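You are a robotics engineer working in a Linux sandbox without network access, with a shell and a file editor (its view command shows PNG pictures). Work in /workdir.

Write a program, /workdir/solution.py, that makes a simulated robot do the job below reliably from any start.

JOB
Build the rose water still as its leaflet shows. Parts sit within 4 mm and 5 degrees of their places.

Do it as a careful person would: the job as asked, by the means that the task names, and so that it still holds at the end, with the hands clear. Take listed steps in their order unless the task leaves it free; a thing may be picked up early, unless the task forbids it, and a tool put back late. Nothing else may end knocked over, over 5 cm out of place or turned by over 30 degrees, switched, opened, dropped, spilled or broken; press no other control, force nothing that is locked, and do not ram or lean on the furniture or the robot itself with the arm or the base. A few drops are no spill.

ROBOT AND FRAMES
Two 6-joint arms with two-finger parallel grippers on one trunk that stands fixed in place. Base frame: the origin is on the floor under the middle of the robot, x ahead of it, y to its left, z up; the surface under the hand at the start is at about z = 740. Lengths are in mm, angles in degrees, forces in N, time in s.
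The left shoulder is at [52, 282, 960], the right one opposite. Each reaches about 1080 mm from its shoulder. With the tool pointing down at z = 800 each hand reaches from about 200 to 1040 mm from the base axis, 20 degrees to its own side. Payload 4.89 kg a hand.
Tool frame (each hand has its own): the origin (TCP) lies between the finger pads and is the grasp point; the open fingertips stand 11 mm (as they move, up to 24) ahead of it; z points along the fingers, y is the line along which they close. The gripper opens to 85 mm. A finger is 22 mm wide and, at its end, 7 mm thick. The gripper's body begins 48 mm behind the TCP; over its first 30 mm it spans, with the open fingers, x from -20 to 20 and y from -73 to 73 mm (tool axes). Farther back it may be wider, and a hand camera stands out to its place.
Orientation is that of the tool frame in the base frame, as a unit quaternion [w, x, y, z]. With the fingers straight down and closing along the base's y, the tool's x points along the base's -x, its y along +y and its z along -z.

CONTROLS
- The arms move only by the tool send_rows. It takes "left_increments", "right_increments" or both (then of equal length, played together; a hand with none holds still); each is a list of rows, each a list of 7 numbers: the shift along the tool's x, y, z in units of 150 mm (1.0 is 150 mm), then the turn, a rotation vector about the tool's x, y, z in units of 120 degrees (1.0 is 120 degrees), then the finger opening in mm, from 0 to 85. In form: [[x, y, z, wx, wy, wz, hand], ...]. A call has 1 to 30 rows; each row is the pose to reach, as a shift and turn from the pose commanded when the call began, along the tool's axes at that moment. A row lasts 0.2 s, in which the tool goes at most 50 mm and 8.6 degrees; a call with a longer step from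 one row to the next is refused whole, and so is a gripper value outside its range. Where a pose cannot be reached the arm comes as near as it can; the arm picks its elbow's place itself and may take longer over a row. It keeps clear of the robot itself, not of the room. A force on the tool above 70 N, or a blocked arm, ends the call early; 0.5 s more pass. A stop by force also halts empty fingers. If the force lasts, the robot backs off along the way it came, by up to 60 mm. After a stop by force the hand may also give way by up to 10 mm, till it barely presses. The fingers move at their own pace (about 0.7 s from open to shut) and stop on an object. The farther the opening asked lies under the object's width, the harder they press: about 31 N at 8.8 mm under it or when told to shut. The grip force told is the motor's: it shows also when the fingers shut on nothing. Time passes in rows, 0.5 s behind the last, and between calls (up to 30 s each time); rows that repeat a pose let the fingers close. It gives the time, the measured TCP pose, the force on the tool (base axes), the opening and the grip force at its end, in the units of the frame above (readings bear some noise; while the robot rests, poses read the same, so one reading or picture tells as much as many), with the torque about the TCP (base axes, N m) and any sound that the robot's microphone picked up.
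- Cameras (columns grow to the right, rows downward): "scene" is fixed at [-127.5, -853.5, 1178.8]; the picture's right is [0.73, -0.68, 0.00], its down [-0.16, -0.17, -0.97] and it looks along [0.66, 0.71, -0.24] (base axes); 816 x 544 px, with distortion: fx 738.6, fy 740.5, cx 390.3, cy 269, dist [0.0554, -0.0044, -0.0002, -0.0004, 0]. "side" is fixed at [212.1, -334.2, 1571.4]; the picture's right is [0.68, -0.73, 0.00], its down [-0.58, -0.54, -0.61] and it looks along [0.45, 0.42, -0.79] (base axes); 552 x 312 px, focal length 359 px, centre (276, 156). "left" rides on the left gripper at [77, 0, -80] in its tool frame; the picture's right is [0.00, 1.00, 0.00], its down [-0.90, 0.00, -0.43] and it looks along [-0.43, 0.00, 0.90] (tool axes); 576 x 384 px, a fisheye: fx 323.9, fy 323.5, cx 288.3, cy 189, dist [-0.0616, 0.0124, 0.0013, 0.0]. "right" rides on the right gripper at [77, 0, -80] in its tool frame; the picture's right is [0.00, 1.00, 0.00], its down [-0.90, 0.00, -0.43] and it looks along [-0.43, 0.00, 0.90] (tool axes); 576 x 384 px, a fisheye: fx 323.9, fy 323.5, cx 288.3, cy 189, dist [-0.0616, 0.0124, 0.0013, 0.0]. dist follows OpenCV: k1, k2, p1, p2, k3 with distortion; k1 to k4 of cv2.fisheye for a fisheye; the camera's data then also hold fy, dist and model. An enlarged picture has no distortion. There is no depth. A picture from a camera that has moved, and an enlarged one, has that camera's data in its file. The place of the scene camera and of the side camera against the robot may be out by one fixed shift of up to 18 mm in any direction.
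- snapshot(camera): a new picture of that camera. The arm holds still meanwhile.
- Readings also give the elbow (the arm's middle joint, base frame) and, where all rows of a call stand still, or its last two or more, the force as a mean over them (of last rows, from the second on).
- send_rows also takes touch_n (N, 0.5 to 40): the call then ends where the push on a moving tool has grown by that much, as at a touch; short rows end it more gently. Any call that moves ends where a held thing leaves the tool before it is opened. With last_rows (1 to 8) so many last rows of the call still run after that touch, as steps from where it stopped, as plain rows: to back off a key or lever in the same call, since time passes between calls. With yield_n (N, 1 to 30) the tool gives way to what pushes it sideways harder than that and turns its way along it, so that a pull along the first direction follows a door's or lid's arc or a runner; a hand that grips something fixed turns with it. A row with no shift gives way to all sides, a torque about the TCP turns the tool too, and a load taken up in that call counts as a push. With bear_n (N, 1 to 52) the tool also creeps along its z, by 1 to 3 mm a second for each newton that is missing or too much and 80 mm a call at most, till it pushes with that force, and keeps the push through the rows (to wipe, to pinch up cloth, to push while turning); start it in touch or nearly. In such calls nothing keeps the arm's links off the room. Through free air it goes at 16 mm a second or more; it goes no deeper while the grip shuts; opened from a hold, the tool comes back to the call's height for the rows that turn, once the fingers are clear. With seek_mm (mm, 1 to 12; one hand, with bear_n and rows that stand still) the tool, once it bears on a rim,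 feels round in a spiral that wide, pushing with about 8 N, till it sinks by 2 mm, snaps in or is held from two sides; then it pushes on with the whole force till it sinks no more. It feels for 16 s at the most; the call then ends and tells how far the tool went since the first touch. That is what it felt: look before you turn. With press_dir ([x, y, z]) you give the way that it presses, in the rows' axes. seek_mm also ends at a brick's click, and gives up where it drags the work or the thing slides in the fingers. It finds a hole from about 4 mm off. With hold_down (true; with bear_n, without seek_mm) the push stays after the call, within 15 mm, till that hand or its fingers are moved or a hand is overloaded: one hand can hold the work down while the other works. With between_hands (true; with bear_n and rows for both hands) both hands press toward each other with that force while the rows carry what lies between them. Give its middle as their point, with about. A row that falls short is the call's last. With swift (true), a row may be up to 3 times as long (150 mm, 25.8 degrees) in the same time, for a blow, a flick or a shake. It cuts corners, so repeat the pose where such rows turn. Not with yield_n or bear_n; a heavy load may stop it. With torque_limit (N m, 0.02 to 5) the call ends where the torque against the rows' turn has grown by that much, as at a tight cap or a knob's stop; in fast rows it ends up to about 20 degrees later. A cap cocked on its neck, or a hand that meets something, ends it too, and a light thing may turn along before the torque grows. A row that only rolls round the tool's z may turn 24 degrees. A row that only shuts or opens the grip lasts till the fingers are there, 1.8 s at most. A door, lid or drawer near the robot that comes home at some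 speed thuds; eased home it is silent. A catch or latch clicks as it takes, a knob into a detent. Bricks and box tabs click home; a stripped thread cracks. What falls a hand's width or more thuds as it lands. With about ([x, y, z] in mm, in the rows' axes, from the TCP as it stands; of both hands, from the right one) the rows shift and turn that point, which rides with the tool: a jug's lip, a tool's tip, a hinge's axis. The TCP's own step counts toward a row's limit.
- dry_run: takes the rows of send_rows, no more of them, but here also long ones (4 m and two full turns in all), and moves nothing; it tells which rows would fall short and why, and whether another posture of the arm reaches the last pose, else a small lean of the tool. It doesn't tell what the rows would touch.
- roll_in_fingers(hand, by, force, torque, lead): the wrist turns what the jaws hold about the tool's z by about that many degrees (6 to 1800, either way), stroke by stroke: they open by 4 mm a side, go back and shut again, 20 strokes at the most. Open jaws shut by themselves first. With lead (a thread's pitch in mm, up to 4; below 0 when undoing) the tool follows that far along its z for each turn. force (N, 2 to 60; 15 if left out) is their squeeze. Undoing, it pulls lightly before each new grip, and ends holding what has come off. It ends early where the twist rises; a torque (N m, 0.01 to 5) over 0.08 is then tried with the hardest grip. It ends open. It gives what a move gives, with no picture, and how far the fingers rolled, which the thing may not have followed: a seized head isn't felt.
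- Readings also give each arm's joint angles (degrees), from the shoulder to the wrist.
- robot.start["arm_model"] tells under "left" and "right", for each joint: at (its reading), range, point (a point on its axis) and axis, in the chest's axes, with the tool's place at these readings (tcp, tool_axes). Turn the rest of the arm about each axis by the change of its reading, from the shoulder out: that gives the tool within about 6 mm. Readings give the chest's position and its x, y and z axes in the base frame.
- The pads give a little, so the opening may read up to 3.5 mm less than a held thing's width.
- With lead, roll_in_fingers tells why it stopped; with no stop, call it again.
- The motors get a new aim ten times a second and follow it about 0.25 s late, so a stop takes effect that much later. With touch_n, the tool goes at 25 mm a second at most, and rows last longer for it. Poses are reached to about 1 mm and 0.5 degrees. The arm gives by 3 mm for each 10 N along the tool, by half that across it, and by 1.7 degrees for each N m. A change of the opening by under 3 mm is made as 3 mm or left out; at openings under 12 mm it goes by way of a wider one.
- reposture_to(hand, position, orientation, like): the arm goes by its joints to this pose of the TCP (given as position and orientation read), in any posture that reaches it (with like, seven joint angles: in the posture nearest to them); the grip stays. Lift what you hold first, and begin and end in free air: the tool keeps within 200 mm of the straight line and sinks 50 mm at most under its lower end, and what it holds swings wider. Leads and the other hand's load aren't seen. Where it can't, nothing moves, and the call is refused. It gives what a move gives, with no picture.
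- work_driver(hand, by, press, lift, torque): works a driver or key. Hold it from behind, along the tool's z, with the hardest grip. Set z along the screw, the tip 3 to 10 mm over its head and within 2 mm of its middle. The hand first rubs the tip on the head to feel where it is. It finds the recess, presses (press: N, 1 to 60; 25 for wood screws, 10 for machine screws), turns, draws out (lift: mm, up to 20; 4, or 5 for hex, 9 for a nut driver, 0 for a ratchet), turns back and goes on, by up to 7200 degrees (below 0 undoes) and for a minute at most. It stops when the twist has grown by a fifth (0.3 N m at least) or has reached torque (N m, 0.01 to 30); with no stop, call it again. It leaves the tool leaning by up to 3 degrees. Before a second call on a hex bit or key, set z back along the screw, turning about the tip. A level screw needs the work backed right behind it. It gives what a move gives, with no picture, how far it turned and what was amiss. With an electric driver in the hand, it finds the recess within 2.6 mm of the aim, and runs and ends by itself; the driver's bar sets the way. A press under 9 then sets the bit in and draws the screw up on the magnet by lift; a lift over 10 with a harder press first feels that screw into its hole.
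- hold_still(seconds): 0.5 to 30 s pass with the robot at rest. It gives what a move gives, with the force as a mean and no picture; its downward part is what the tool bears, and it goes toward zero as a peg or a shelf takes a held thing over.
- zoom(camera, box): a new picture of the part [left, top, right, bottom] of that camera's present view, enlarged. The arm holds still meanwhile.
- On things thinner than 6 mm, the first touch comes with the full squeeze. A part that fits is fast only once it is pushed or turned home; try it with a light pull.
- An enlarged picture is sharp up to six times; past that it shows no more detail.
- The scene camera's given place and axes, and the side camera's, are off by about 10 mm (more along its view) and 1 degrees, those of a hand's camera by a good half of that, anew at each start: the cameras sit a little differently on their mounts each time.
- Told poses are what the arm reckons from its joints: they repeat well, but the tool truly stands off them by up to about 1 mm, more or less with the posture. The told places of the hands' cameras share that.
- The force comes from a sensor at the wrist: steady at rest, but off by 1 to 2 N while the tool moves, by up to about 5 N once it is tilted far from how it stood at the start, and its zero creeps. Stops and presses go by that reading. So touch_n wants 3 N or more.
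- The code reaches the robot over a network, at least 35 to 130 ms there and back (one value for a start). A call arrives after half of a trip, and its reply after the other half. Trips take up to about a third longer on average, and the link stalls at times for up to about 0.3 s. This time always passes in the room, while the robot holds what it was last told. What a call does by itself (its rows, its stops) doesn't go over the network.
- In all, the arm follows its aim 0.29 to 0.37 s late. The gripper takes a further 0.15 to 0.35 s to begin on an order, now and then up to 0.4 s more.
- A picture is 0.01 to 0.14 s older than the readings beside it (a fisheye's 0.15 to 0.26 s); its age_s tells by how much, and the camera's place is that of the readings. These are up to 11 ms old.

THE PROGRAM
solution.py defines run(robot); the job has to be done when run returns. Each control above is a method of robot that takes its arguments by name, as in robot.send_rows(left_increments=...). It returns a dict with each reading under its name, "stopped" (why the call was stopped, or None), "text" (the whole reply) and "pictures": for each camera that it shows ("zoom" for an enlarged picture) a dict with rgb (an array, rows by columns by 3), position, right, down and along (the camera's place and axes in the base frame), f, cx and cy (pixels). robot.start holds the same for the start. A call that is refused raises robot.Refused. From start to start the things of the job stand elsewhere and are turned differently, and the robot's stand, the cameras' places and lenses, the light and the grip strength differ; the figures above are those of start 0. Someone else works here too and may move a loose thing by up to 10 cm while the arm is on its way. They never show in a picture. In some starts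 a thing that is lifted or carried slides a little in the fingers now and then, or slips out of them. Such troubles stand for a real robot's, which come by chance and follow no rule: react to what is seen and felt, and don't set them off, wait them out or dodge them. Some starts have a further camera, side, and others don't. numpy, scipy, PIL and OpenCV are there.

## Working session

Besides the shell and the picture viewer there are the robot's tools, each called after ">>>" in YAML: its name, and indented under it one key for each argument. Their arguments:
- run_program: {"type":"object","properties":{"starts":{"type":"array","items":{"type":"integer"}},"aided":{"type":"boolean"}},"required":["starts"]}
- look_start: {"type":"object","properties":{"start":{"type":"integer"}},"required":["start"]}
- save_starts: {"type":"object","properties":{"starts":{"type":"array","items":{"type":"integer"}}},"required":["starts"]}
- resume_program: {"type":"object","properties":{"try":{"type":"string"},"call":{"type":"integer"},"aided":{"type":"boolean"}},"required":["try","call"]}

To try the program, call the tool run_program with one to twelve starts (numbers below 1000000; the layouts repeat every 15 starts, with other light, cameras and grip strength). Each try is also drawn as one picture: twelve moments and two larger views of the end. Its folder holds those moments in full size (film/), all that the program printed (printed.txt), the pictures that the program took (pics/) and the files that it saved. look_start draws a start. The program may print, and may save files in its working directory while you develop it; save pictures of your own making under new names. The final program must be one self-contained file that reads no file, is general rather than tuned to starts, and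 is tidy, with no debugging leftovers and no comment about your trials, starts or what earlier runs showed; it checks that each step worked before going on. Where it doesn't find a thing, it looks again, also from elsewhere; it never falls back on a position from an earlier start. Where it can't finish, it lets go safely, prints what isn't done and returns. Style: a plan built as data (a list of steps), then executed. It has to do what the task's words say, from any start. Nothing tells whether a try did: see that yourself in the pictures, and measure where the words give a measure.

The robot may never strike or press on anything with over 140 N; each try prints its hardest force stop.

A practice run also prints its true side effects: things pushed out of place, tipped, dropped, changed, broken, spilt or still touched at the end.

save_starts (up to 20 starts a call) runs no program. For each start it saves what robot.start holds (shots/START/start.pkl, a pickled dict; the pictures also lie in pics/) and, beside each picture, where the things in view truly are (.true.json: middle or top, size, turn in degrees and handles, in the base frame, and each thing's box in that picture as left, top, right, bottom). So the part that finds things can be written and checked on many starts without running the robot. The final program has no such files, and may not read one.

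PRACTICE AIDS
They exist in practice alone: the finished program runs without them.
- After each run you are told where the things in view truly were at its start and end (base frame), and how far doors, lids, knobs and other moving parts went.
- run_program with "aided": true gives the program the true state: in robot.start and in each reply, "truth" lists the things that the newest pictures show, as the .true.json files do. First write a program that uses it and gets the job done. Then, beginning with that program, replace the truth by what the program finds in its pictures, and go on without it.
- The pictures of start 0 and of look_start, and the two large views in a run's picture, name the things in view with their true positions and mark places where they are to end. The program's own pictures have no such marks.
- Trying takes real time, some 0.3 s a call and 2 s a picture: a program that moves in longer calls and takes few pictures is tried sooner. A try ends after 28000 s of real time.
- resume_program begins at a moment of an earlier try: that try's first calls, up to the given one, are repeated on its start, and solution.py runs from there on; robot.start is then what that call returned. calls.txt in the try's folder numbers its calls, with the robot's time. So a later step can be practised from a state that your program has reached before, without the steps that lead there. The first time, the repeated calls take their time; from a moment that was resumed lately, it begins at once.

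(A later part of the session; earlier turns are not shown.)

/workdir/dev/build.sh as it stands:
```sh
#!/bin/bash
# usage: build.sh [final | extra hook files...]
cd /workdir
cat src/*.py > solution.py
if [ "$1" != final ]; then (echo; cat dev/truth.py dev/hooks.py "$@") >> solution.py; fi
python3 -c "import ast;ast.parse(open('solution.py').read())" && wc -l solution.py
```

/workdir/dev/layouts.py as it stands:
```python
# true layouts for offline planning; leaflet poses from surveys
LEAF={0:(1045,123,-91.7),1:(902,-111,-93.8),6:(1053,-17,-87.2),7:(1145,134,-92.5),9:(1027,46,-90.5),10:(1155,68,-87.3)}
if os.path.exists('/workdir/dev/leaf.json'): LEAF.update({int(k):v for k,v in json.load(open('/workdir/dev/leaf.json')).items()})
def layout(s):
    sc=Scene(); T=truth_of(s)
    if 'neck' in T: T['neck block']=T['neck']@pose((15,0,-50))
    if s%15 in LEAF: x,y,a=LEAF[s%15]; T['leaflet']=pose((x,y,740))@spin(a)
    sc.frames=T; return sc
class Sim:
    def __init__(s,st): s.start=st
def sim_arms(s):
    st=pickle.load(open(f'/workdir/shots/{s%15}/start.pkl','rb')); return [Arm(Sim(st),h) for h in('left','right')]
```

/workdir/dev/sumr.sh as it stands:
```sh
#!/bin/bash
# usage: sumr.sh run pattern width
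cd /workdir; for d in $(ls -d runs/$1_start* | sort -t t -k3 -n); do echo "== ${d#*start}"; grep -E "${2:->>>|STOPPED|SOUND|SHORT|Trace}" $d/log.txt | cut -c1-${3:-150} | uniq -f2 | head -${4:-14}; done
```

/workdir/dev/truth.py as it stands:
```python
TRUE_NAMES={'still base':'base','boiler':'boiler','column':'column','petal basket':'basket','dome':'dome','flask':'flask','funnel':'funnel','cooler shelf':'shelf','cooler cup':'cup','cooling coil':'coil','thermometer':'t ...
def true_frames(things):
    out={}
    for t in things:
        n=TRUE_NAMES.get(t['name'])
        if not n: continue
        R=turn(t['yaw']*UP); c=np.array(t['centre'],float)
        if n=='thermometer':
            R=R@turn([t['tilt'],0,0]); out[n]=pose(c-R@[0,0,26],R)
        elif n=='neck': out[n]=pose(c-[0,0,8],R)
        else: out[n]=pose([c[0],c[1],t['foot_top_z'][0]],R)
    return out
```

```bash
cd /workdir; (timeout 500 python3 dev/t11.py 0 1 2 3 4 5 6 7 > /tmp/a.txt 2>&1 &  timeout 500 python3 dev/t11.py 8 9 10 11 12 13 14 > /tmp/b.txt 2>&1; wait); cat /tmp/a.txt /tmp/b.txt
```

```text
0 30s boil57 L0.0 0/0 | flas21 L0.1 0/0 | colu57 L0.0 0/0 | funn34 R0.2 0/0 | bask14 L1.0 0/0 | dome23 L0.0 0/0 | shel54 R0.6 0/0 | cup57 L0.2 0/0 | coil23 R1.6 0/0 | neck11 L0.4 0/0 | ther32 R6.6 21/50
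1 31s boil57 L0.1 0/0 | flas21 R0.2 0/0 | colu57 L0.8 14/14 | funn34 R0.0 0/0 | bask14 L1.0 0/0 | dome23 L0.0 0/0 | shel54 R0.5 0/0 | cup57 R0.1 0/0 | coil23 R1.5 0/0 | neck11 L0.5 0/0 | ther32 R5.3 30/40
2 28s boil57 L0.5 0/0 | flas21 L0.3 0/0 | colu57 L0.5 0/0 | funn34 R0.0 0/0 | bask14 L1.4 0/0 | dome23 L0.5 0/0 | shel54 R0.5 0/0 | cup57 R0.1 0/0 | coil23 R1.5 0/0 | neck11 L0.5 0/0 | ther32 R5.0 30/40
3 21s boil57 L0.0 0/0 | flas21 L0.2 0/0 | colu57 L0.0 0/0 | funn34 L0.2 0/0 | bask14 L1.0 0/0 | dome23 L0.0 0/0 | shel54 R1.7 15/15 | cup57 L0.6 15/15 | coil23 R3.7 30/30 | neck11 L1.2 14/14 | ther32 L5.3 30/40
4 25s boil57 L0.0 0/0 | flas21 R0.3 0/0 | colu57 L0.1 0/0 | funn34 R0.3 0/0 | bask14 L1.0 0/0 | dome23 L0.1 0/0 | shel54 R0.8 0/0 | cup57 R0.2 0/0 | coil23 R1.7 0/0 | neck11 L0.3 0/0 | ther32 R5.2 30/40
5 24s boil57 L0.0 0/0 | flas21 R0.0 0/0 | colu57 L0.0 0/0 | funn34 R0.0 0/0 | bask14 L1.0 0/0 | dome23 L2.0 30/30 | shel54 R0.4 0/0 | cup57 R0.0 0/0 | coil23 R1.6 0/0 | neck11 L1.0 15/15 | ther32 R5.5 30/40
6 33s boil57 L0.7 0/0 | flas21 R0.1 0/0 | colu57 L0.7 0/0 | funn34 R0.2 0/0 | bask14 L1.6 0/0 | dome23 R0.1 0/0 | shel54 R0.5 0/0 | cup57 R0.1 0/0 | coil23 R1.5 0/0 | neck11 L0.9 0/0 | ther32 R5.0 30/40
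7 19s boil57 L0.5 15/15 | flas21 L0.0 0/0 | colu57 L0.5 15/15 | funn34 L0.0 0/0 | bask14 L1.5 15/15 | dome23 L3.7 45/45 | shel54 L0.8 0/0 | cup57 R5.3 45/45 | coil23 L2.3 15/15 | neck11 L2.8 21/21 | ther32 L5.2 30/40
8 28s boil57 L0.0 0/0 | flas21 R0.3 0/0 | colu57 L0.0 0/0 | funn34 R0.3 0/0 | bask14 L1.0 0/0 | dome23 L0.0 0/0 | shel54 R0.8 0/0 | cup57 R0.3 0/0 | coil23 R1.7 0/0 | neck11 L0.2 0/0 | ther32 R5.1 30/40
9 27s boil57 L0.0 0/0 | flas21 L0.2 0/0 | colu57 L0.6 15/15 | funn34 L0.2 0/0 | bask14 L1.0 0/0 | dome23 L0.0 0/0 | shel54 R1.2 0/0 | cup57 L0.1 0/0 | coil23 L2.0 0/0 | neck11 L0.2 0/0 | ther32 R5.8 30/40 r1!
10 22s boil57 L0.5 0/0 | flas21 L3.0 30/30 | colu57 L0.7 15/15 | funn34 R0.4 0/0 | bask14 L1.6 15/15 | dome23 L0.7 15/15 | shel54 R0.6 0/0 | cup57 R0.1 0/0 | coil23 R3.6 30/30 | neck11 L0.5 0/0 | ther32 R5.1 30/40
11 20s boil57 L0.0 0/0 | flas21 L0.5 0/0 | colu57 L0.0 0/0 | funn34 R0.7 15/15 | bask14 L1.0 0/0 | dome23 L0.0 0/0 | shel54 R1.1 15/15 | cup57 R0.7 15/15 | coil23 R2.1 15/15 | neck11 L0.8 0/0 | ther32 R6.1 31/40
12 21s boil57 L0.0 0/0 | flas21 L0.5 0/0 | colu57 L0.0 0/0 | funn34 L0.5 0/0 | bask14 L1.0 0/0 | dome23 L0.0 0/0 | shel54 R1.1 15/15 | cup57 R0.7 15/15 | coil23 R2.1 15/15 | neck11 L0.8 0/0 | ther32 R6.2 21/50
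13 25s boil57 L0.0 0/0 | flas21 R0.2 0/0 | colu57 L0.0 0/0 | funn34 R0.2 0/0 | bask14 L1.0 0/0 | dome23 L0.0 0/0 | shel54 R0.6 0/0 | cup57 R0.2 0/0 | coil23 R1.6 0/0 | neck11 L0.4 0/0 | ther32 R5.7 30/40
14 13s boil57 L0.8 15/15 | flas21 L0.7 15/15 | colu57 L0.8 15/15 | funn34 L1.3 15/15 | bask14 L1.7 15/15 | dome23 L0.8 15/15 | shel54 R3.1 30/30 | cup57 R2.3 30/30 | coil23 R3.7 30/30 | neck11 L(26,32)R8.5 29/29 | ther32 R5.0 31/40
```

```bash
cd /workdir; cat > dev/h_cfg.py <<'E'
MISS_STARTS = []
DROP_SHARE = {None: 0.3, "shelf": 0.5, "cup": 0.5, "coil": 0.5, "neck": 0.5}
DROP_SPAN = 0.05, 0.8
DROP_TILT = 0.5
E
dev/build.sh dev/h_cfg.py dev/h_drop.py
nohup python3 dev/t23.py 12 funnel dome cup coil neck thermometer shelf flask boiler column basket > /tmp/cov.txt 2>&1 &
```

```text
2023 solution.py
```

>>> run_program:
  starts: [0,1,2,3,4,5,6,7]
  aided: true

```text
start 0: the program ran to its end; ended at 1163 s after 506 calls; force stops 0; side effects: none; picture: runs/017_start0/film.png
truly, at the start (base frame, mm): still base middle [747.0, 101.0, 798.0], turned -78.0 degrees; boiler middle [559.0, 336.0, 772.0], turned -79.0 degrees; column middle [688.0, 404.0, 764.0], turned -94.0 degrees; petal basket middle [564.0, 151.0, 765.0], turned 56.0 degrees; dome middle [677.0, 301.0, 769.0], turned -76.0 degrees; flask middle [903.0, 134.0, 767.0], turned -128.0 degrees; funnel middle [629.0, -248.0, 755.0], turned 135.0 degrees; cooler shelf middle [629.0, -132.0, 756.0], turned -107.0 degrees; cooler cup middle [542.0, -21.0, 768.0], turned -58.0 degrees; cooling coil middle [889.0, -134.0, 804.0], turned -94.0 degrees; thermometer middle [822.0, -114.0, 750.0], turned -5.0 degrees; swan neck middle [862.0, 370.0, 798.0], turned -105.0 degrees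; shelf rest middle [629.0, -132.0, 746.0], turned -107.0 degrees; neck block middle [858.0, 356.0, 765.0], turned -105.0 degrees; coil block middle [887.0, -162.0, 761.0], turned -94.0 degrees; tray middle [620.0, -685.0, 754.0], turned -90.0 degrees
truly, at the end (base frame, mm): still base middle [747.0, 101.0, 798.0], turned -78.0 degrees; boiler middle [734.0, 160.0, 800.0], turned -94.0 degrees; column middle [734.0, 161.0, 849.0], turned -124.0 degrees; petal basket middle [735.0, 162.0, 861.0], turned 56.0 degrees; dome middle [734.0, 161.0, 894.0], turned -91.0 degrees; flask middle [761.0, 34.0, 781.0], turned -128.0 degrees; funnel middle [762.0, 35.0, 812.0], turned 165.0 degrees; cooler shelf middle [762.0, 34.0, 844.0], turned -78.0 degrees; cooler cup middle [761.0, 33.0, 869.0], turned -40.0 degrees; cooling coil middle [762.0, 33.0, 873.0], turned -79.0 degrees; thermometer middle [831.0, -19.0, 750.0], turned -89.0 degrees; swan neck middle [748.0, 97.0, 931.0], turned -78.0 degrees; tray middle [620.0, -685.0, 754.0], turned -90.0 degrees; drive gear middle [715.0, 645.0, 774.0], turned -90.0 degrees; small gear middle [715.0, 725.0, 749.0], turned -90.0 degrees
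Setback: the shelf slipped out of the fingers.
Setback: the cup slipped out of the fingers.
Setback: the thermometer slipped out of the fingers.
Setback: the thermometer cannot be reached.
Setback: the thermometer cannot be reached.
Setback: the thermometer cannot be reached.
Setback: the thermometer cannot be reached.
Setback: the thermometer cannot be reached.
Setback: the thermometer cannot be reached.
Setback: the thermometer cannot be reached.
Setback: the thermometer cannot be reached.
Cannot go on: the thermometer could not be fitted.
Not fitted: thermometer.

start 1: the program ran to its end; ended at 1445 s after 657 calls; force stops 0; side effects: none; picture: runs/017_start1/film.png
truly, at the start (base frame, mm): still base middle [619.0, -12.0, 798.0], turned -88.0 degrees; boiler middle [524.0, 226.0, 772.0], turned 16.0 degrees; column middle [388.0, 299.0, 764.0], turned -59.0 degrees; petal basket middle [909.0, 219.0, 765.0], turned 144.0 degrees; dome middle [691.0, 401.0, 769.0], turned 66.0 degrees; flask middle [418.0, 29.0, 767.0], turned -21.0 degrees; funnel middle [493.0, -87.0, 755.0], turned -71.0 degrees; cooler shelf middle [679.0, -386.0, 756.0], turned -121.0 degrees; cooler cup middle [415.0, -151.0, 768.0], turned -44.0 degrees; cooling coil middle [708.0, -227.0, 804.0], turned -57.0 degrees; thermometer middle [549.0, -377.0, 750.0], turned -167.0 degrees; swan neck middle [687.0, 259.0, 798.0], turned -87.0 degrees; coil block middle [723.0, -251.0, 761.0], turned -57.0 degrees; shelf rest middle [679.0, -386.0, 746.0], turned -121.0 degrees; neck block middle [687.0, 244.0, 765.0], turned -87.0 degrees; still leaflet middle [903.0, -111.0, 873.0], turned -94.0 degrees
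truly, at the end (base frame, mm): still base middle [620.0, -12.0, 798.0], turned -88.0 degrees; boiler middle [617.0, 50.0, 800.0], turned 1.0 degrees; column middle [617.0, 50.0, 849.0], turned -74.0 degrees; petal basket middle [617.0, 49.0, 861.0], turned 129.0 degrees; dome middle [617.0, 49.0, 894.0], turned 39.0 degrees; flask middle [623.0, -79.0, 781.0], turned -52.0 degrees; funnel middle [663.0, -95.0, 766.0], turned -104.0 degrees; cooler shelf middle [622.0, -80.0, 844.0], turned -88.0 degrees; cooler cup middle [621.0, -80.0, 869.0], turned -44.0 degrees; cooling coil middle [622.0, -80.0, 873.0], turned -39.0 degrees; thermometer middle [549.0, -377.0, 750.0], turned -167.0 degrees; swan neck middle [627.0, 217.0, 751.0], turned -75.0 degrees; end cap middle [490.0, 615.0, 747.0], turned -90.0 degrees; bush middle [490.0, 670.0, 744.0], turned -90.0 degrees; small gear middle [565.0, 625.0, 749.0], turned -90.0 degrees; small gear middle [565.0, 700.0, 749.0], turned -90.0 degrees
Setback: the funnel slipped out of the fingers.
Setback: the dome is not where it was seen.
Setback: the dome slipped out of the fingers.
Setback: the coil slipped out of the fingers.
Setback: the coil cannot be reached.
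Setback: the neck slipped out of the fingers.
Setback: the neck cannot be reached.
Setback: the neck cannot be reached.
Setback: the neck cannot be reached.
Setback: the neck cannot be reached.
Setback: the neck cannot be reached.
Setback: the neck cannot be reached.
Setback: the neck cannot be reached.
Setback: the neck cannot be reached.
Cannot go on: the neck could not be fitted.
Not fitted: neck, thermometer.

start 2: the program ran to its end; ended at 4309 s after 1521 calls; force stops 0; side effects: none; picture: runs/017_start2/film.png
truly, at the start (base frame, mm): still base middle [616.0, -99.0, 798.0], turned 138.0 degrees; boiler middle [693.0, 176.0, 772.0], turned 42.0 degrees; column middle [736.0, 407.0, 764.0], turned -85.0 degrees; petal basket middle [635.0, 304.0, 765.0], turned 63.0 degrees; dome middle [732.0, 311.0, 769.0], turned -177.0 degrees; flask middle [525.0, 94.0, 767.0], turned 46.0 degrees; funnel middle [779.0, -308.0, 755.0], turned 13.0 degrees; cooler shelf middle [662.0, -319.0, 756.0], turned -64.0 degrees; cooler cup middle [908.0, -260.0, 768.0], turned 10.0 degrees; cooling coil middle [799.0, -120.0, 804.0], turned -65.0 degrees; thermometer middle [791.0, -369.0, 750.0], turned -5.0 degrees; swan neck middle [883.0, 285.0, 798.0], turned -100.0 degrees; shelf rest middle [662.0, -319.0, 746.0], turned -64.0 degrees; coil block middle [811.0, -145.0, 761.0], turned -65.0 degrees; tray middle [620.0, -735.0, 754.0], turned -90.0 degrees
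truly, at the end (base frame, mm): still base middle [616.0, -99.0, 798.0], turned 138.0 degrees; boiler middle [663.0, -140.0, 800.0], turned 27.0 degrees; column middle [663.0, -140.0, 849.0], turned -39.0 degrees; petal basket middle [663.0, -140.0, 861.0], turned 33.0 degrees; dome middle [664.0, -140.0, 894.0], turned 153.0 degrees; flask middle [566.0, -53.0, 781.0], turned 76.0 degrees; funnel middle [566.0, -53.0, 812.0], turned 44.0 degrees; cooler shelf middle [567.0, -53.0, 844.0], turned 138.0 degrees; cooler cup middle [567.0, -53.0, 869.0], turned 40.0 degrees; cooling coil middle [568.0, -53.0, 873.0], turned -50.0 degrees; thermometer middle [791.0, -369.0, 750.0], turned -5.0 degrees; swan neck middle [863.0, 260.0, 785.0], turned -114.0 degrees; end cap middle [640.0, 665.0, 747.0], turned -90.0 degrees; tray middle [620.0, -735.0, 754.0], turned -90.0 degrees; bush middle [640.0, 720.0, 744.0], turned -90.0 degrees; drive gear middle [715.0, 595.0, 774.0], turned -90.0 degrees
Setback: the column slipped out of the fingers.
Setback: the column slipped out of the fingers.
Setback: the shelf slipped out of the fingers.
Setback: the neck slipped out of the fingers.
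Setback: the neck is nowhere to be seen.
Setback: the neck is nowhere to be seen.
Setback: the neck is nowhere to be seen.
Setback: the neck is nowhere to be seen.
Setback: the neck is nowhere to be seen.
Setback: the neck is nowhere to be seen.
Setback: the neck is nowhere to be seen.
Setback: the neck is nowhere to be seen.
Cannot go on: the neck could not be fitted.
Not fitted: neck, thermometer.

start 3: the program ran to its end; ended at 1277 s after 580 calls; force stops 0; side effects: none; picture: runs/017_start3/film.png
truly, at the start (base frame, mm): still base middle [875.0, 139.0, 798.0], turned -88.0 degrees; boiler middle [725.0, 301.0, 772.0], turned -96.0 degrees; column middle [842.0, 363.0, 764.0], turned 9.0 degrees; petal basket middle [883.0, 537.0, 765.0], turned -63.0 degrees; dome middle [793.0, 466.0, 769.0], turned -101.0 degrees; flask middle [657.0, -30.0, 767.0], turned -126.0 degrees; funnel middle [706.0, 78.0, 755.0], turned 7.0 degrees; cooler shelf middle [805.0, -199.0, 756.0], turned -101.0 degrees; cooler cup middle [613.0, 58.0, 768.0], turned -84.0 degrees; cooling coil middle [916.0, -78.0, 804.0], turned -88.0 degrees; thermometer middle [711.0, 161.0, 750.0], turned -130.0 degrees; swan neck middle [991.0, 449.0, 798.0], turned -90.0 degrees; shelf rest middle [805.0, -199.0, 746.0], turned -101.0 degrees; drive gear middle [815.0, 695.0, 774.0], turned -90.0 degrees; coil block middle [917.0, -106.0, 761.0], turned -88.0 degrees; end cap middle [740.0, 765.0, 747.0], turned -90.0 degrees
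truly, at the end (base frame, mm): still base middle [875.0, 139.0, 798.0], turned -88.0 degrees; boiler middle [873.0, 201.0, 800.0], turned -96.0 degrees; column middle [873.0, 201.0, 849.0], turned 72.0 degrees; petal basket middle [873.0, 201.0, 861.0], turned -93.0 degrees; dome middle [873.0, 200.0, 894.0], turned -116.0 degrees; flask middle [877.0, 71.0, 781.0], turned 169.0 degrees; funnel middle [878.0, 72.0, 812.0], turned 7.0 degrees; cooler shelf middle [878.0, 71.0, 844.0], turned -88.0 degrees; cooler cup middle [878.0, 71.0, 869.0], turned -144.0 degrees; cooling coil middle [879.0, 70.0, 873.0], turned -84.0 degrees; thermometer middle [874.0, 200.0, 950.0], turned 60.0 degrees; swan neck middle [876.0, 135.0, 931.0], turned -88.0 degrees; tray middle [720.0, -635.0, 754.0], turned -90.0 degrees
Setback: the flask slipped out of the fingers.
Setback: the column slipped out of the fingers.
Setback: the shelf slipped out of the fingers.
Setback: the cup slipped out of the fingers.
Setback: the coil slipped out of the fingers.
Setback: the neck slipped out of the fingers.
The still is built.

start 4: the program ran to its end; ended at 1036 s after 454 calls; force stops 0; side effects: none; picture: runs/017_start4/film.png
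truly, at the start (base frame, mm): still base middle [763.0, 44.0, 798.0], turned 175.0 degrees; boiler middle [694.0, 271.0, 772.0], turned 69.0 degrees; column middle [635.0, 402.0, 764.0], turned -84.0 degrees; petal basket middle [915.0, 191.0, 765.0], turned -92.0 degrees; dome middle [816.0, 429.0, 769.0], turned -15.0 degrees; flask middle [544.0, -181.0, 767.0], turned 153.0 degrees; funnel middle [770.0, -198.0, 755.0], turned 157.0 degrees; cooler shelf middle [772.0, -301.0, 756.0], turned -57.0 degrees; cooler cup middle [776.0, -102.0, 768.0], turned -142.0 degrees; cooling coil middle [869.0, -115.0, 804.0], turned -83.0 degrees; thermometer middle [917.0, -240.0, 750.0], turned -15.0 degrees; swan neck middle [931.0, 355.0, 798.0], turned -85.0 degrees; neck block middle [933.0, 340.0, 765.0], turned -85.0 degrees; drive gear middle [765.0, 595.0, 774.0], turned -90.0 degrees; crank handle middle [840.0, 635.0, 755.0], turned -90.0 degrees; end cap middle [690.0, 665.0, 747.0], turned -90.0 degrees
truly, at the end (base frame, mm): still base middle [763.0, 44.0, 798.0], turned 175.0 degrees; boiler middle [825.0, 38.0, 800.0], turned 54.0 degrees; column middle [826.0, 38.0, 849.0], turned -117.0 degrees; petal basket middle [826.0, 38.0, 861.0], turned -107.0 degrees; dome middle [827.0, 38.0, 894.0], turned -45.0 degrees; flask middle [695.0, 50.0, 781.0], turned -161.0 degrees; funnel middle [696.0, 49.0, 812.0], turned -157.0 degrees; cooler shelf middle [695.0, 50.0, 844.0], turned -6.0 degrees; cooler cup middle [695.0, 50.0, 869.0], turned -127.0 degrees; cooling coil middle [696.0, 50.0, 873.0], turned -70.0 degrees; thermometer middle [827.0, 39.0, 950.0], turned 117.0 degrees; swan neck middle [761.0, 44.0, 931.0], turned 175.0 degrees; tray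 middle [670.0, -735.0, 754.0], turned -90.0 degrees; end cap middle [690.0, 665.0, 747.0], turned -90.0 degrees; bush middle [690.0, 720.0, 744.0], turned -90.0 degrees
Setback: the boiler slipped out of the fingers.
Setback: the flask is not where it was seen.
Setback: the column slipped out of the fingers.
Setback: the cup slipped out of the fingers.
The still is built.

start 5: the program ran to its end; ended at 1918 s after 839 calls; force stops 0; side effects: none; picture: runs/017_start5/film.png
truly, at the start (base frame, mm): still base middle [836.0, 6.0, 798.0], turned -84.0 degrees; boiler middle [655.0, 176.0, 772.0], turned -138.0 degrees; column middle [566.0, 375.0, 764.0], turned 104.0 degrees; petal basket middle [611.0, 47.0, 765.0], turned 78.0 degrees; dome middle [1030.0, 251.0, 769.0], turned 51.0 degrees; flask middle [673.0, -160.0, 767.0], turned -142.0 degrees; funnel middle [616.0, -47.0, 755.0], turned 144.0 degrees; cooler shelf middle [853.0, -373.0, 756.0], turned -117.0 degrees; cooler cup middle [645.0, -437.0, 768.0], turned 101.0 degrees; cooling coil middle [895.0, -178.0, 804.0], turned -97.0 degrees; thermometer middle [743.0, -325.0, 750.0], turned -63.0 degrees; swan neck middle [846.0, 305.0, 798.0], turned -95.0 degrees; neck block middle [845.0, 290.0, 765.0], turned -95.0 degrees; drive gear middle [765.0, 545.0, 774.0], turned -90.0 degrees; shelf rest middle [853.0, -373.0, 746.0], turned -117.0 degrees; coil block middle [892.0, -206.0, 761.0], turned -97.0 degrees
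truly, at the end (base frame, mm): still base middle [836.0, 6.0, 798.0], turned -84.0 degrees; boiler middle [829.0, 67.0, 800.0], turned -134.0 degrees; column middle [829.0, 67.0, 849.0], turned 73.0 degrees; petal basket middle [829.0, 67.0, 861.0], turned 79.0 degrees; dome middle [1117.0, 207.0, 769.0], turned 51.0 degrees; flask middle [844.0, -62.0, 781.0], turned -142.0 degrees; funnel middle [844.0, -62.0, 812.0], turned -4.0 degrees; cooler shelf middle [853.0, -373.0, 756.0], turned -117.0 degrees; cooler cup middle [645.0, -437.0, 768.0], turned 101.0 degrees; cooling coil middle [895.0, -178.0, 804.0], turned -97.0 degrees; thermometer middle [743.0, -325.0, 750.0], turned -63.0 degrees; swan neck middle [846.0, 305.0, 798.0], turned -95.0 degrees; end cap middle [690.0, 615.0, 747.0], turned -90.0 degrees; bush middle [690.0, 670.0, 744.0], turned -90.0 degrees; tray middle [670.0, -785.0, 754.0], turned -90.0 degrees
Setback: the boiler slipped out of the fingers.
Setback: the funnel slipped out of the fingers.
Setback: the dome is not where it was seen.
Setback: the dome cannot be reached.
Setback: the dome cannot be reached.
Setback: the dome cannot be reached.
Setback: the dome is nowhere to be seen.
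Setback: the dome cannot be reached.
Setback: the dome cannot be reached.
Setback: the dome cannot be reached.
Setback: the dome cannot be reached.
Cannot go on: the dome could not be fitted.
Not fitted: dome, shelf, cup, coil, neck, thermometer.

start 6: the program ran to its end; ended at 2737 s after 1227 calls; force stops 0; side effects: none; picture: runs/017_start6/film.png
truly, at the start (base frame, mm): still base middle [586.0, -172.0, 798.0], turned 175.0 degrees; boiler middle [518.0, 259.0, 772.0], turned 3.0 degrees; column middle [833.0, 117.0, 764.0], turned 11.0 degrees; petal basket middle [675.0, 293.0, 765.0], turned -82.0 degrees; dome middle [680.0, -9.0, 769.0], turned 125.0 degrees; flask middle [523.0, -292.0, 767.0], turned 165.0 degrees; funnel middle [895.0, -91.0, 755.0], turned -170.0 degrees; cooler shelf middle [687.0, -377.0, 756.0], turned -92.0 degrees; cooler cup middle [794.0, -4.0, 768.0], turned 63.0 degrees; cooling coil middle [782.0, -156.0, 804.0], turned -100.0 degrees; thermometer middle [894.0, -203.0, 750.0], turned 3.0 degrees; swan neck middle [859.0, 299.0, 798.0], turned -102.0 degrees; shelf rest middle [687.0, -377.0, 746.0], turned -92.0 degrees; coil block middle [777.0, -184.0, 761.0], turned -100.0 degrees; neck block middle [856.0, 285.0, 765.0], turned -102.0 degrees
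truly, at the end (base frame, mm): still base middle [586.0, -172.0, 798.0], turned 175.0 degrees; boiler middle [627.0, -15.0, 793.0], turned -26.0 degrees; column middle [833.0, 117.0, 764.0], turned 11.0 degrees; petal basket middle [675.0, 293.0, 765.0], turned -82.0 degrees; dome middle [685.0, -8.0, 769.0], turned 125.0 degrees; flask middle [523.0, -292.0, 767.0], turned 165.0 degrees; funnel middle [895.0, -91.0, 755.0], turned -170.0 degrees; cooler shelf middle [687.0, -377.0, 756.0], turned -92.0 degrees; cooler cup middle [794.0, -4.0, 768.0], turned 63.0 degrees; cooling coil middle [782.0, -156.0, 804.0], turned -100.0 degrees; thermometer middle [894.0, -203.0, 750.0], turned 3.0 degrees; swan neck middle [859.0, 299.0, 798.0], turned -102.0 degrees; end cap middle [640.0, 615.0, 747.0], turned -90.0 degrees; bush middle [640.0, 670.0, 744.0], turned -90.0 degrees; tray middle [620.0, -785.0, 754.0], turned -90.0 degrees; small gear middle [715.0, 625.0, 749.0], turned -90.0 degrees
Setback: the boiler slipped out of the fingers.
Setback: the boiler is nowhere to be seen.
Setback: the boiler is nowhere to be seen.
Setback: the boiler is nowhere to be seen.
Setback: the boiler is nowhere to be seen.
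Setback: the boiler is nowhere to be seen.
Setback: the boiler is nowhere to be seen.
Setback: the boiler is nowhere to be seen.
Setback: the boiler is nowhere to be seen.
Cannot go on: the boiler could not be fitted.
Not fitted: boiler, flask, column, funnel, basket, dome, shelf, cup, coil, neck, thermometer.

start 7: the program ran to its end; ended at 2745 s after 1212 calls; force stops 0; side effects: st boiler on the floor; st funnel on the floor; picture: runs/017_start7/film.png
truly, at the start (base frame, mm): still base middle [906.0, 135.0, 798.0], turned 85.0 degrees; boiler middle [732.0, 341.0, 772.0], turned -133.0 degrees; column middle [642.0, 458.0, 764.0], turned 97.0 degrees; petal basket middle [770.0, 190.0, 765.0], turned 48.0 degrees; dome middle [1107.0, 430.0, 769.0], turned 81.0 degrees; flask middle [702.0, 51.0, 767.0], turned -49.0 degrees; funnel middle [675.0, 158.0, 755.0], turned -146.0 degrees; cooler shelf middle [774.0, -104.0, 756.0], turned -73.0 degrees; cooler cup middle [1064.0, -162.0, 768.0], turned 141.0 degrees; cooling coil middle [892.0, -59.0, 804.0], turned -65.0 degrees; thermometer middle [620.0, 56.0, 750.0], turned -45.0 degrees; swan neck middle [928.0, 462.0, 798.0], turned -57.0 degrees; shelf rest middle [774.0, -104.0, 746.0], turned -73.0 degrees; neck block middle [936.0, 449.0, 765.0], turned -57.0 degrees
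truly, at the end (base frame, mm): still base middle [906.0, 135.0, 798.0], turned 85.0 degrees; boiler middle [-1679.0, 1517.0, 43.0], turned 4.0 degrees; column middle [642.0, 458.0, 764.0], turned 97.0 degrees; petal basket middle [728.0, 203.0, 765.0], turned 33.0 degrees; dome middle [1107.0, 430.0, 769.0], turned 81.0 degrees; flask middle [702.0, 51.0, 767.0], turned -49.0 degrees; funnel middle [296.0, 60.0, 12.0], turned 5.0 degrees; cooler shelf middle [774.0, -104.0, 756.0], turned -73.0 degrees; cooler cup middle [1064.0, -162.0, 768.0], turned 141.0 degrees; cooling coil middle [892.0, -59.0, 804.0], turned -65.0 degrees; thermometer middle [620.0, 56.0, 750.0], turned -45.0 degrees; swan neck middle [928.0, 462.0, 798.0], turned -57.0 degrees; tray middle [720.0, -635.0, 754.0], turned -90.0 degrees
Setback: the boiler is not where it was seen.
Setback: the boiler slipped out of the fingers.
Setback: the boiler is nowhere to be seen.
Setback: the boiler is nowhere to be seen.
Setback: the boiler is nowhere to be seen.
Setback: the boiler is nowhere to be seen.
Setback: the boiler is nowhere to be seen.
Setback: the boiler is nowhere to be seen.
Setback: the boiler is nowhere to be seen.
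Cannot go on: the boiler could not be fitted.
Not fitted: boiler, flask, column, funnel, basket, dome, shelf, cup, coil, neck, thermometer.
```

```bash
cd /workdir; cat /tmp/cov.txt; dev/sumr.sh 017 '>>>|STOPPED|SOUND|SHORT|Trace|FORCED|LOCATED' 170 22
```

```text
funnel 0 tilt 0 bad 0/12 relay 0 1.7s 
funnel 1 tilt 66 bad 0/12 relay 0 1.9s 
funnel 2 tilt 180 bad 12/12 relay 0 14.6s 0@730,-16 1@715,203 2@676,-155 3@713,-54 4@959,-237 5@860,-350 6@843,-25 7@751,-126
dome 0 tilt 0 bad 0/12 relay 0 4.2s 
dome 1 tilt 90 bad 0/12 relay 1 9.0s 
dome 2 tilt 116 bad 0/12 relay 4 38.5s 
cup 0 tilt 0 bad 0/12 relay 1 4.6s 
cup 1 tilt 90 bad 1/12 relay 1 11.6s 7@973,-181
cup 2 tilt 180 bad 0/12 relay 12 24.9s 
coil 0 tilt 90 bad 1/12 relay 3 13.1s 4@1034,-136!
neck 0 tilt 90 bad 1/12 relay 9 3.9s 2@919,255
neck 1 tilt 90 bad 0/12 relay 8 2.4s 
thermometer 0 tilt 71 bad 0/12 relay 0 1.7s 
thermometer 1 tilt 90 bad 0/12 relay 0 7.2s 
thermometer 2 tilt 180 bad 0/12 relay 12 23.1s 
shelf 0 tilt 0 bad 0/12 relay 0 1.0s 
flask 0 tilt 0 bad 0/12 relay 0 3.6s 
flask 1 tilt 90 bad 1/12 relay 3 9.2s 7@821,107!
boiler 0 tilt 0 bad 0/12 relay 0 2.9s 
boiler 1 tilt 90 bad 0/12 relay 2 3.7s 
column 0 tilt 0 bad 0/12 relay 0 1.8s 
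column 1 tilt 90 bad 0/12 relay 0 4.0s 
column 2 tilt 180 bad 0/12 relay 12 6.9s 
basket 0 tilt 0 bad 0/12 relay 0 4.3s 
basket 1 tilt 90 bad 0/12 relay 0 4.7s 
== 0
[ 412] FORCED DROP shelf [726.3 -68.7 827.8] tilt 28
[ 415] >>> Setback: the shelf slipped out of the fingers.
[ 462]    LOCATED shelf err [0.2 0.2 0.3] tilt 15 z 1 true tilt 16
[ 549] FORCED DROP cup [654.7  13.1 881.7] tilt 0
[ 551] >>> Setback: the cup slipped out of the fingers.
[ 601]    LOCATED cup err [-0.1  0.4 -0. ] tilt 167 z 1 true tilt 167
[ 805]    STOPPED send_rows stopped in row 6 (right hand): the held thing left the tool; the commanded pose is now the call 358
[ 904] FORCED DROP thermometer [ 763.   -17.4 1016.7] tilt 45
[ 906] >>> Setback: the thermometer slipped out of the fingers.
[ 954]    LOCATED thermometer err [-0.1  0.6  0.7] tilt 71 z 1 true tilt 71
[ 954] >>> Setback: the thermometer cannot be reached.
[ 976]    LOCATED thermometer err [-0.   0.9  0.5] tilt 71 z 1 true tilt 71
[ 976] >>> Setback: the thermometer cannot be reached.
[ 991]    LOCATED thermometer err [-0.2  0.5  0.7] tilt 71 z 1 true tilt 71
[ 991] >>> Setback: the thermometer cannot be reached.
[1043]    LOCATED thermometer err [-0.1  0.7  0.4] tilt 71 z 1 true tilt 71
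[1043] >>> Setback: the thermometer cannot be reached.
[1065]    LOCATED thermometer err [-0.1  0.6  0.4] tilt 71 z 1 true tilt 71
[1065] >>> Setback: the thermometer cannot be reached.
[1081]    LOCATED thermometer err [-0.1  1.   0.4] tilt 71 z 1 true tilt 71
[1081] >>> Setback: the thermometer cannot be reached.
[1097]    LOCATED thermometer err [-0.2  1.   0.6] tilt 71 z 1 true tilt 71
== 1
[ 282] FORCED DROP funnel [510.2 -70.6 825.1] tilt 38
[ 284] >>> Setback: the funnel slipped out of the fingers.
[ 332]    LOCATED funnel err [-0.6  0.8  0.1] tilt 65 z 2 true tilt 65
[ 501] >>> Setback: the dome is not where it was seen.
[ 546]    LOCATED dome err [-0.9  0.6 -0.9] tilt 0 z 1 true tilt 0
[ 581] FORCED DROP dome [728.4 470.4 916.3] tilt 15
[ 583] >>> Setback: the dome slipped out of the fingers.
[ 633]    LOCATED dome err [-0.8  0.5 -0.4] tilt 117 z 2 true tilt 118
[ 831] FORCED DROP coil [ 707.2 -227.2  817.8] tilt 0
[ 833] >>> Setback: the coil slipped out of the fingers.
[1030]    LOCATED coil err [  4.1 -13.6 -46. ] tilt 91 z -0 true tilt 0
[1030] >>> Setback: the coil cannot be reached.
[1151]    LOCATED coil err [-1.   0.1 -0.4] tilt 0 z 23 true tilt 0
[1279] FORCED DROP neck [680.1 197.5 973.1] tilt 31
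[1281] >>> Setback: the neck slipped out of the fingers.
[1327]    LOCATED neck err [-1.5  0.  -0.2] tilt 102 z 1 true tilt 101
[1327] >>> Setback: the neck cannot be reached.
[1355]    LOCATED neck err [-1.4  0.  -0.3] tilt 102 z 1 true tilt 101
[1355] >>> Setback: the neck cannot be reached.
[1368]    LOCATED neck err [-1.5  0.3 -0.1] tilt 102 z 1 true tilt 101
[1368] >>> Setback: the neck cannot be reached.
[1382]    LOCATED neck err [-1.7  0.2 -0. ] tilt 102 z 1 true tilt 101
== 2
[ 219] FORCED DROP column [746.  128.3 881.3] tilt 50
[ 222] >>> Setback: the column slipped out of the fingers.
[ 269]    LOCATED column err [ 0.2 -0.6 -0.4] tilt 180 z 1 true tilt 180
[ 308]    STOPPED send_rows stopped in row 16 (left hand): the held thing left the tool; the commanded pose is now the call 131
[ 308] >>> Setback: the column slipped out of the fingers.
[ 358]    LOCATED column err [-0.3  0.4 -0.6] tilt 0 z 0 true tilt 0
[ 605] FORCED DROP shelf [ 604.6 -328.5  868.8] tilt 0
[ 607] >>> Setback: the shelf slipped out of the fingers.
[ 655]    LOCATED shelf err [-0.2  0.4 -0.3] tilt 11 z 0 true tilt 170
[ 872] FORCED DROP neck [859.8 245.4 828.7] tilt 0
[ 874] >>> Setback: the neck slipped out of the fingers.
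[1278] >>> Setback: the neck is nowhere to be seen.
[4289] >>> Cannot go on: the neck could not be fitted.
[4309] >>> Not fitted: neck, thermometer.
== 3
[ 173] FORCED DROP flask [773.6  -6.3 918.9] tilt 44
[ 176] >>> Setback: the flask slipped out of the fingers.
[ 233]    LOCATED flask err [0.7 0.3 0.6] tilt 90 z 1 true tilt 90
[ 376] FORCED DROP column [858.4 361.6 872.8] tilt 22
[ 379] >>> Setback: the column slipped out of the fingers.
[ 422]    LOCATED column err [ 0.3 -0.2  0.4] tilt 180 z 1 true tilt 180
[ 676] FORCED DROP shelf [ 804.9 -199.6  833.4] tilt 0
[ 678] >>> Setback: the shelf slipped out of the fingers.
[ 724]    LOCATED shelf err [ 0.5  0.1 -0. ] tilt 0 z 13 true tilt 0
[ 809] FORCED DROP cup [775.2  66.2 882.4] tilt 0
[ 811] >>> Setback: the cup slipped out of the fingers.
[ 855]    LOCATED cup err [0.5 0.6 0.2] tilt 0 z 1 true tilt 0
[ 932] FORCED DROP coil [917.3 -77.5 848.9] tilt 0
[ 934] >>> Setback: the coil slipped out of the fingers.
[ 986]    LOCATED coil err [-0.4  0.3  0.2] tilt 0 z 23 true tilt 0
[1116] FORCED DROP neck [992.  439.5 820.5] tilt 0
[1118] >>> Setback: the neck slipped out of the fingers.
[1128]    LOCATED neck err [0.1 0.1 0.3] tilt 0 z 43 true tilt 0
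[1277] >>> The still is built.
== 4
[ 130]    STOPPED send_rows stopped in row 7 (left hand): the held thing left the tool; the commanded pose is now the  call 53
[ 130] >>> Setback: the boiler slipped out of the fingers.
[ 179]    LOCATED boiler err [ 1.  -0.6 -0.4] tilt 0 z 0 true tilt 0
[ 260] >>> Setback: the flask is not where it was seen.
[ 310]    LOCATED flask err [ 0.6 -0.3 -0.8] tilt 0 z 0 true tilt 0
[ 391] FORCED DROP column [747.8 152.7 880.5] tilt 0
[ 394] >>> Setback: the column slipped out of the fingers.
[ 440]    LOCATED column err [ 0.4 -0.3  0.1] tilt 0 z 1 true tilt 0
[ 722] FORCED DROP cup [754.1   6.6 893.9] tilt 39
[ 724] >>> Setback: the cup slipped out of the fingers.
[ 766]    LOCATED cup err [-0.3 -0.6 -0.8] tilt 90 z 0 true tilt 90
[1036] >>> The still is built.
== 5
[ 132] FORCED DROP boiler [646.2 166.  829.9] tilt 25
[ 135] >>> Setback: the boiler slipped out of the fingers.
[ 180]    LOCATED boiler err [-0.3 -0.  -1.2] tilt 0 z 1 true tilt 0
[ 368] FORCED DROP funnel [759.  -38.6 882.2] tilt 32
[ 370] >>> Setback: the funnel slipped out of the fingers.
[ 420]    LOCATED funnel err [-0.5 -0.6 -0.4] tilt 65 z 1 true tilt 65
[ 554] >>> Setback: the dome is not where it was seen.
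[ 593]    LOCATED dome err [-0.3 -0.4 -1.7] tilt 1 z -1 true tilt 0
[ 593] >>> Setback: the dome cannot be reached.
[ 625]    LOCATED dome err [-0.2 -0.6 -1.9] tilt 1 z -1 true tilt 0
[ 625] >>> Setback: the dome cannot be reached.
[ 658]    LOCATED dome err [-1.  -0.3 -1. ] tilt 0 z 0 true tilt 0
[ 658] >>> Setback: the dome cannot be reached.
[ 955] >>> Setback: the dome is nowhere to be seen.
[1299]    LOCATED dome err [-0.6 -0.5 -1.7] tilt 1 z -1 true tilt 0
[1299] >>> Setback: the dome cannot be reached.
[1330]    LOCATED dome err [-1.  -0.3 -1.3] tilt 0 z 0 true tilt 0
[1330] >>> Setback: the dome cannot be reached.
[1639]    LOCATED dome err [-0.3 -0.6 -2. ] tilt 1 z -1 true tilt 0
[1639] >>> Setback: the dome cannot be reached.
[1901]    LOCATED dome err [-1.  -0.2 -1.3] tilt 0 z 0 true tilt 0
[1901] >>> Setback: the dome cannot be reached.
== 6
[ 129] FORCED DROP boiler [629.7 -14.1 824. ] tilt 0
[ 131] >>> Setback: the boiler slipped out of the fingers.
[ 468] >>> Setback: the boiler is nowhere to be seen.
[1163] >>> Setback: the boiler is nowhere to be seen.
[2727] >>> Cannot go on: the boiler could not be fitted.
[2737] >>> Not fitted: boiler, flask, column, funnel, basket, dome, shelf, cup, coil, neck, thermometer.
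== 7
[ 125] >>> Setback: the boiler is not where it was seen.
[ 170]    LOCATED boiler err [ 1.  -0.2 -0.4] tilt 0 z 0 true tilt 0
[ 202] FORCED DROP boiler [876.  174.1 907.3] tilt 33
[ 204] >>> Setback: the boiler slipped out of the fingers.
[ 560] >>> Setback: the boiler is nowhere to be seen.
[1284] >>> Setback: the boiler is nowhere to be seen.
[2737] >>> Cannot go on: the boiler could not be fitted.
[2745] >>> Not fitted: boiler, flask, column, funnel, basket, dome, shelf, cup, coil, neck, thermometer.
```

View /workdir/runs/017_start5/film.png

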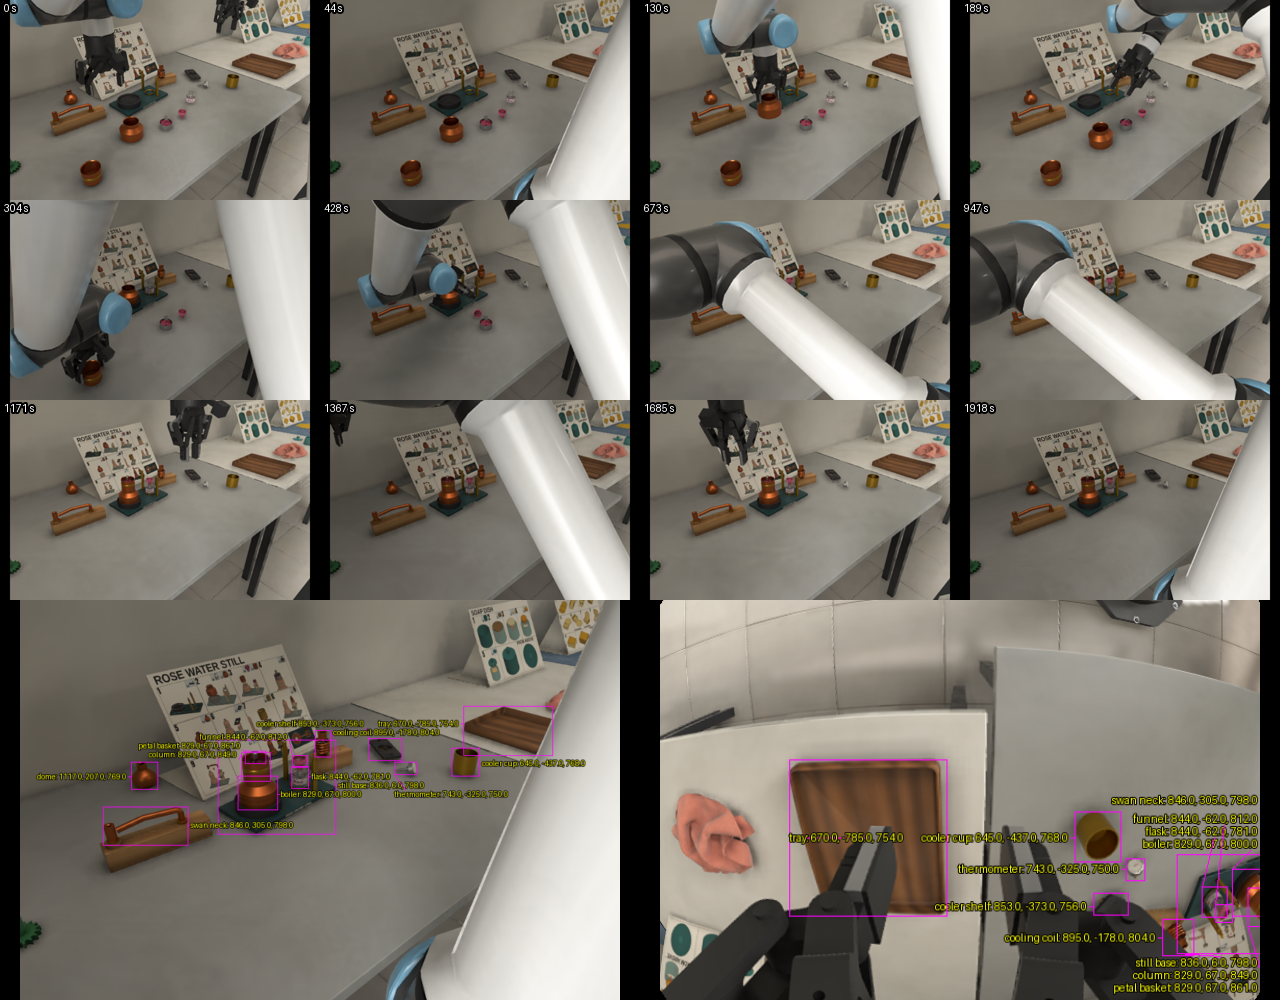

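```bash
cd /workdir; grep -v "inspect\|climb" runs/017_start1/log.txt | sed -n '/FORCED DROP funnel/,/PICK basket/p' | cut -c1-200; ls runs/017_start1/film
```

```text
[ 282] FORCED DROP funnel [510.2 -70.6 825.1] tilt 38
[ 284] >>> Setback: the funnel slipped out of the fingers.
[ 284] LOCATE funnel call 123
[ 322]    finds021 funnel 5 views 0.39@480,-77/65 0.19@476,-80/180 0.16@473,-82/66 0.14@471,-71/66 0.13@475,-79/65 truth [481.0, -78.0, 752.0] 65
[ 332]    LOCATED funnel err [-0.6  0.8  0.1] tilt 65 z 2 true tilt 65
[ 332] PICK funnel right cost 1.6 tilt 20 call 148 real 368
[ 346]    fit049 sight_part  funnel sup 0.70*/0.71 n116 d[-0.1 -0.3 -0.3] a0.1 err [-0.7  0.6 -0.2] tilt 65
[ 355]    fit050 sight_part  funnel sup 0.75*/0.76 n112 d[ 0.3  0.1 -0.5] a0.2 err [-0.4  0.7 -0.4] tilt 65
[ 359]    held width 34.0 force [ 0.2 -0.5 -1.7]
[ 366]    fit051 sight_load  funnel sup 0.78*/0.78/0.77/0.78 n107 d[-0.3  0.1 -0.6] a0.3 err [-0.5  0.3 -0.1] tilt 1
[ 366]    fit052 sight_seats base   sup 0.51*/0.51 n615 d[-0.5  0.1 -0.2] a0.1 err [-0.9  0.8 -0.8] tilt 0
[ 366]    fit053 sight_seats flask  sup 0.53* n253 d[0.4 0.2 1. ] a0.0 err [-1.2  0.1 -1.1] tilt 0
[ 373]    lower: 2.0 above, force [-0.7  1.1  3.5] call 163
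[ 378]    press 1.9:8(1) 1.8:18(2) 2.0:3(1)
[ 408]    press 7.0:8(1) 6.4:18(1) 5.9:27(1) 5.5:38(3) 5.2:46(1) 0.1:46(2) 0.4:7(1)
[ 413]    PUSHED funnel 2.0 -> -3.6
[ 414]    fit054 sight_fitted funnel sup 0.11*/0.08 n116 d[-0.9  0.6  0.2] a0.1 err [-43.1  16.7  44.6] tilt 0
[ 424] PICK basket left cost 0.0 tilt 0 call 196 real 470
00_0s.png
01_43s.png
02_112s.png
03_174s.png
04_249s.png
05_345s.png
06_479s.png
07_665s.png
08_917s.png
09_1084s.png
10_1270s.png
11_1445s.png
```

```bash
cd /workdir; sed -n '/PUSHED funnel/,/PICK basket/p' runs/017_start1/log.txt | cut -c1-200; cd runs/017_start1; ls fit05[0-9]* fit06[0-2]*; cd ../..; rm -f pics/m1.png; python3 dev/mont.py 3 0.8 runs/017_start1/fit050* runs/017_start1/fit051* runs/017_start1/fit054* ; cat dev/mont.py | head -20
```

```text
[ 413]    PUSHED funnel 2.0 -> -3.6
[ 414]    fit054 sight_fitted funnel sup 0.11*/0.08 n116 d[-0.9  0.6  0.2] a0.1 err [-43.1  16.7  44.6] tilt 0
[ 424]    fit055 inspect     funnel sup 0.25*/0.26 n256 d[-6.9  0.9 -1.7] a0.0 err [-49.1  17.1  42.7] tilt 0
[ 424]    fit056 inspect     funnel sup 0.24*/0.25 n258 d[-8.1  0.5 -0.4] a0.0 err [-50.3  16.6  52. ] tilt 0
[ 424]    fit057 climb       funnel sup 0.30*/0.31 n259 d[ 0.8 -0.1 -3.1] a1.9 err [-48.4  17.   39.6] tilt 2
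[ 424]    fit058 climb       funnel sup 0.30*/0.29 n260 d[ 0.9 -0.6 -4.3] a3.6 err [-47.5  16.4  35.3] tilt 5
[ 424]    fit059 climb       funnel sup 0.25*/0.27 n256 d[-2.3  0.4 -2.5] a7.6 err [-52.7  17.   49.5] tilt 8
[ 424] PICK basket left cost 0.0 tilt 0 call 196 real 470
fit050_funnel.jpg
fit051_funnel.jpg
fit052_base.jpg
fit053_flask.jpg
fit054_funnel.jpg
fit055_funnel.jpg
fit056_funnel.jpg
fit057_funnel.jpg
fit058_funnel.jpg
fit059_funnel.jpg
fit060_basket.jpg
fit061_basket.jpg
fit062_basket.jpg
import sys
from PIL import Image, ImageDraw
def mont(files,cols,out,scale=1.0,label=True):
    ims=[Image.open(f).convert('RGB') if isinstance(f,str) else Image.fromarray(f) for f in files]
    if scale!=1: ims=[i.resize((int(i.width*scale),int(i.height*scale)),Image.LANCZOS) for i in ims]
    w=max(i.width for i in ims);h=max(i.height for i in ims)
    W=Image.new('RGB',(w*cols,h*((len(ims)+cols-1)//cols)))
    for k,i in enumerate(ims):
        W.paste(i,((k%cols)*w,(k//cols)*h))
        if label and isinstance(files[k],str): ImageDraw.Draw(W).text(((k%cols)*w+3,(k//cols)*h+3),files[k].split('/')[-1][:-4],fill='yellow')
    W.save(out)
if __name__=='__main__':
    mont(sys.argv[3:],int(sys.argv[1]),'/workdir/pics/m1.png',float(sys.argv[2]))
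```

```bash
cd /workdir; rm -f pics/m1.png; python3 dev/mont.py 3 0.75 runs/017_start1/fit050* runs/017_start1/fit051* runs/017_start1/fit054*; sed -n 160,180p runs/017_start1/calls.txt | cut -c1-150
```

```text
160 365.8 s hold_still
161 365.8 s zoom
162 369.0 s send_rows
163 372.9 s send_rows
164 374.0 s send_rows
165 375.1 s send_rows
166 376.1 s send_rows
167 377.2 s send_rows
168 378.5 s send_rows
169 380.4 s send_rows
170 383.5 s send_rows
171 385.4 s send_rows
172 389.6 s send_rows
173 391.8 s send_rows
174 392.9 s send_rows
175 393.9 s send_rows
176 395.0 s send_rows
177 396.1 s send_rows
178 397.2 s send_rows
179 398.3 s send_rows
180 399.4 s send_rows
```

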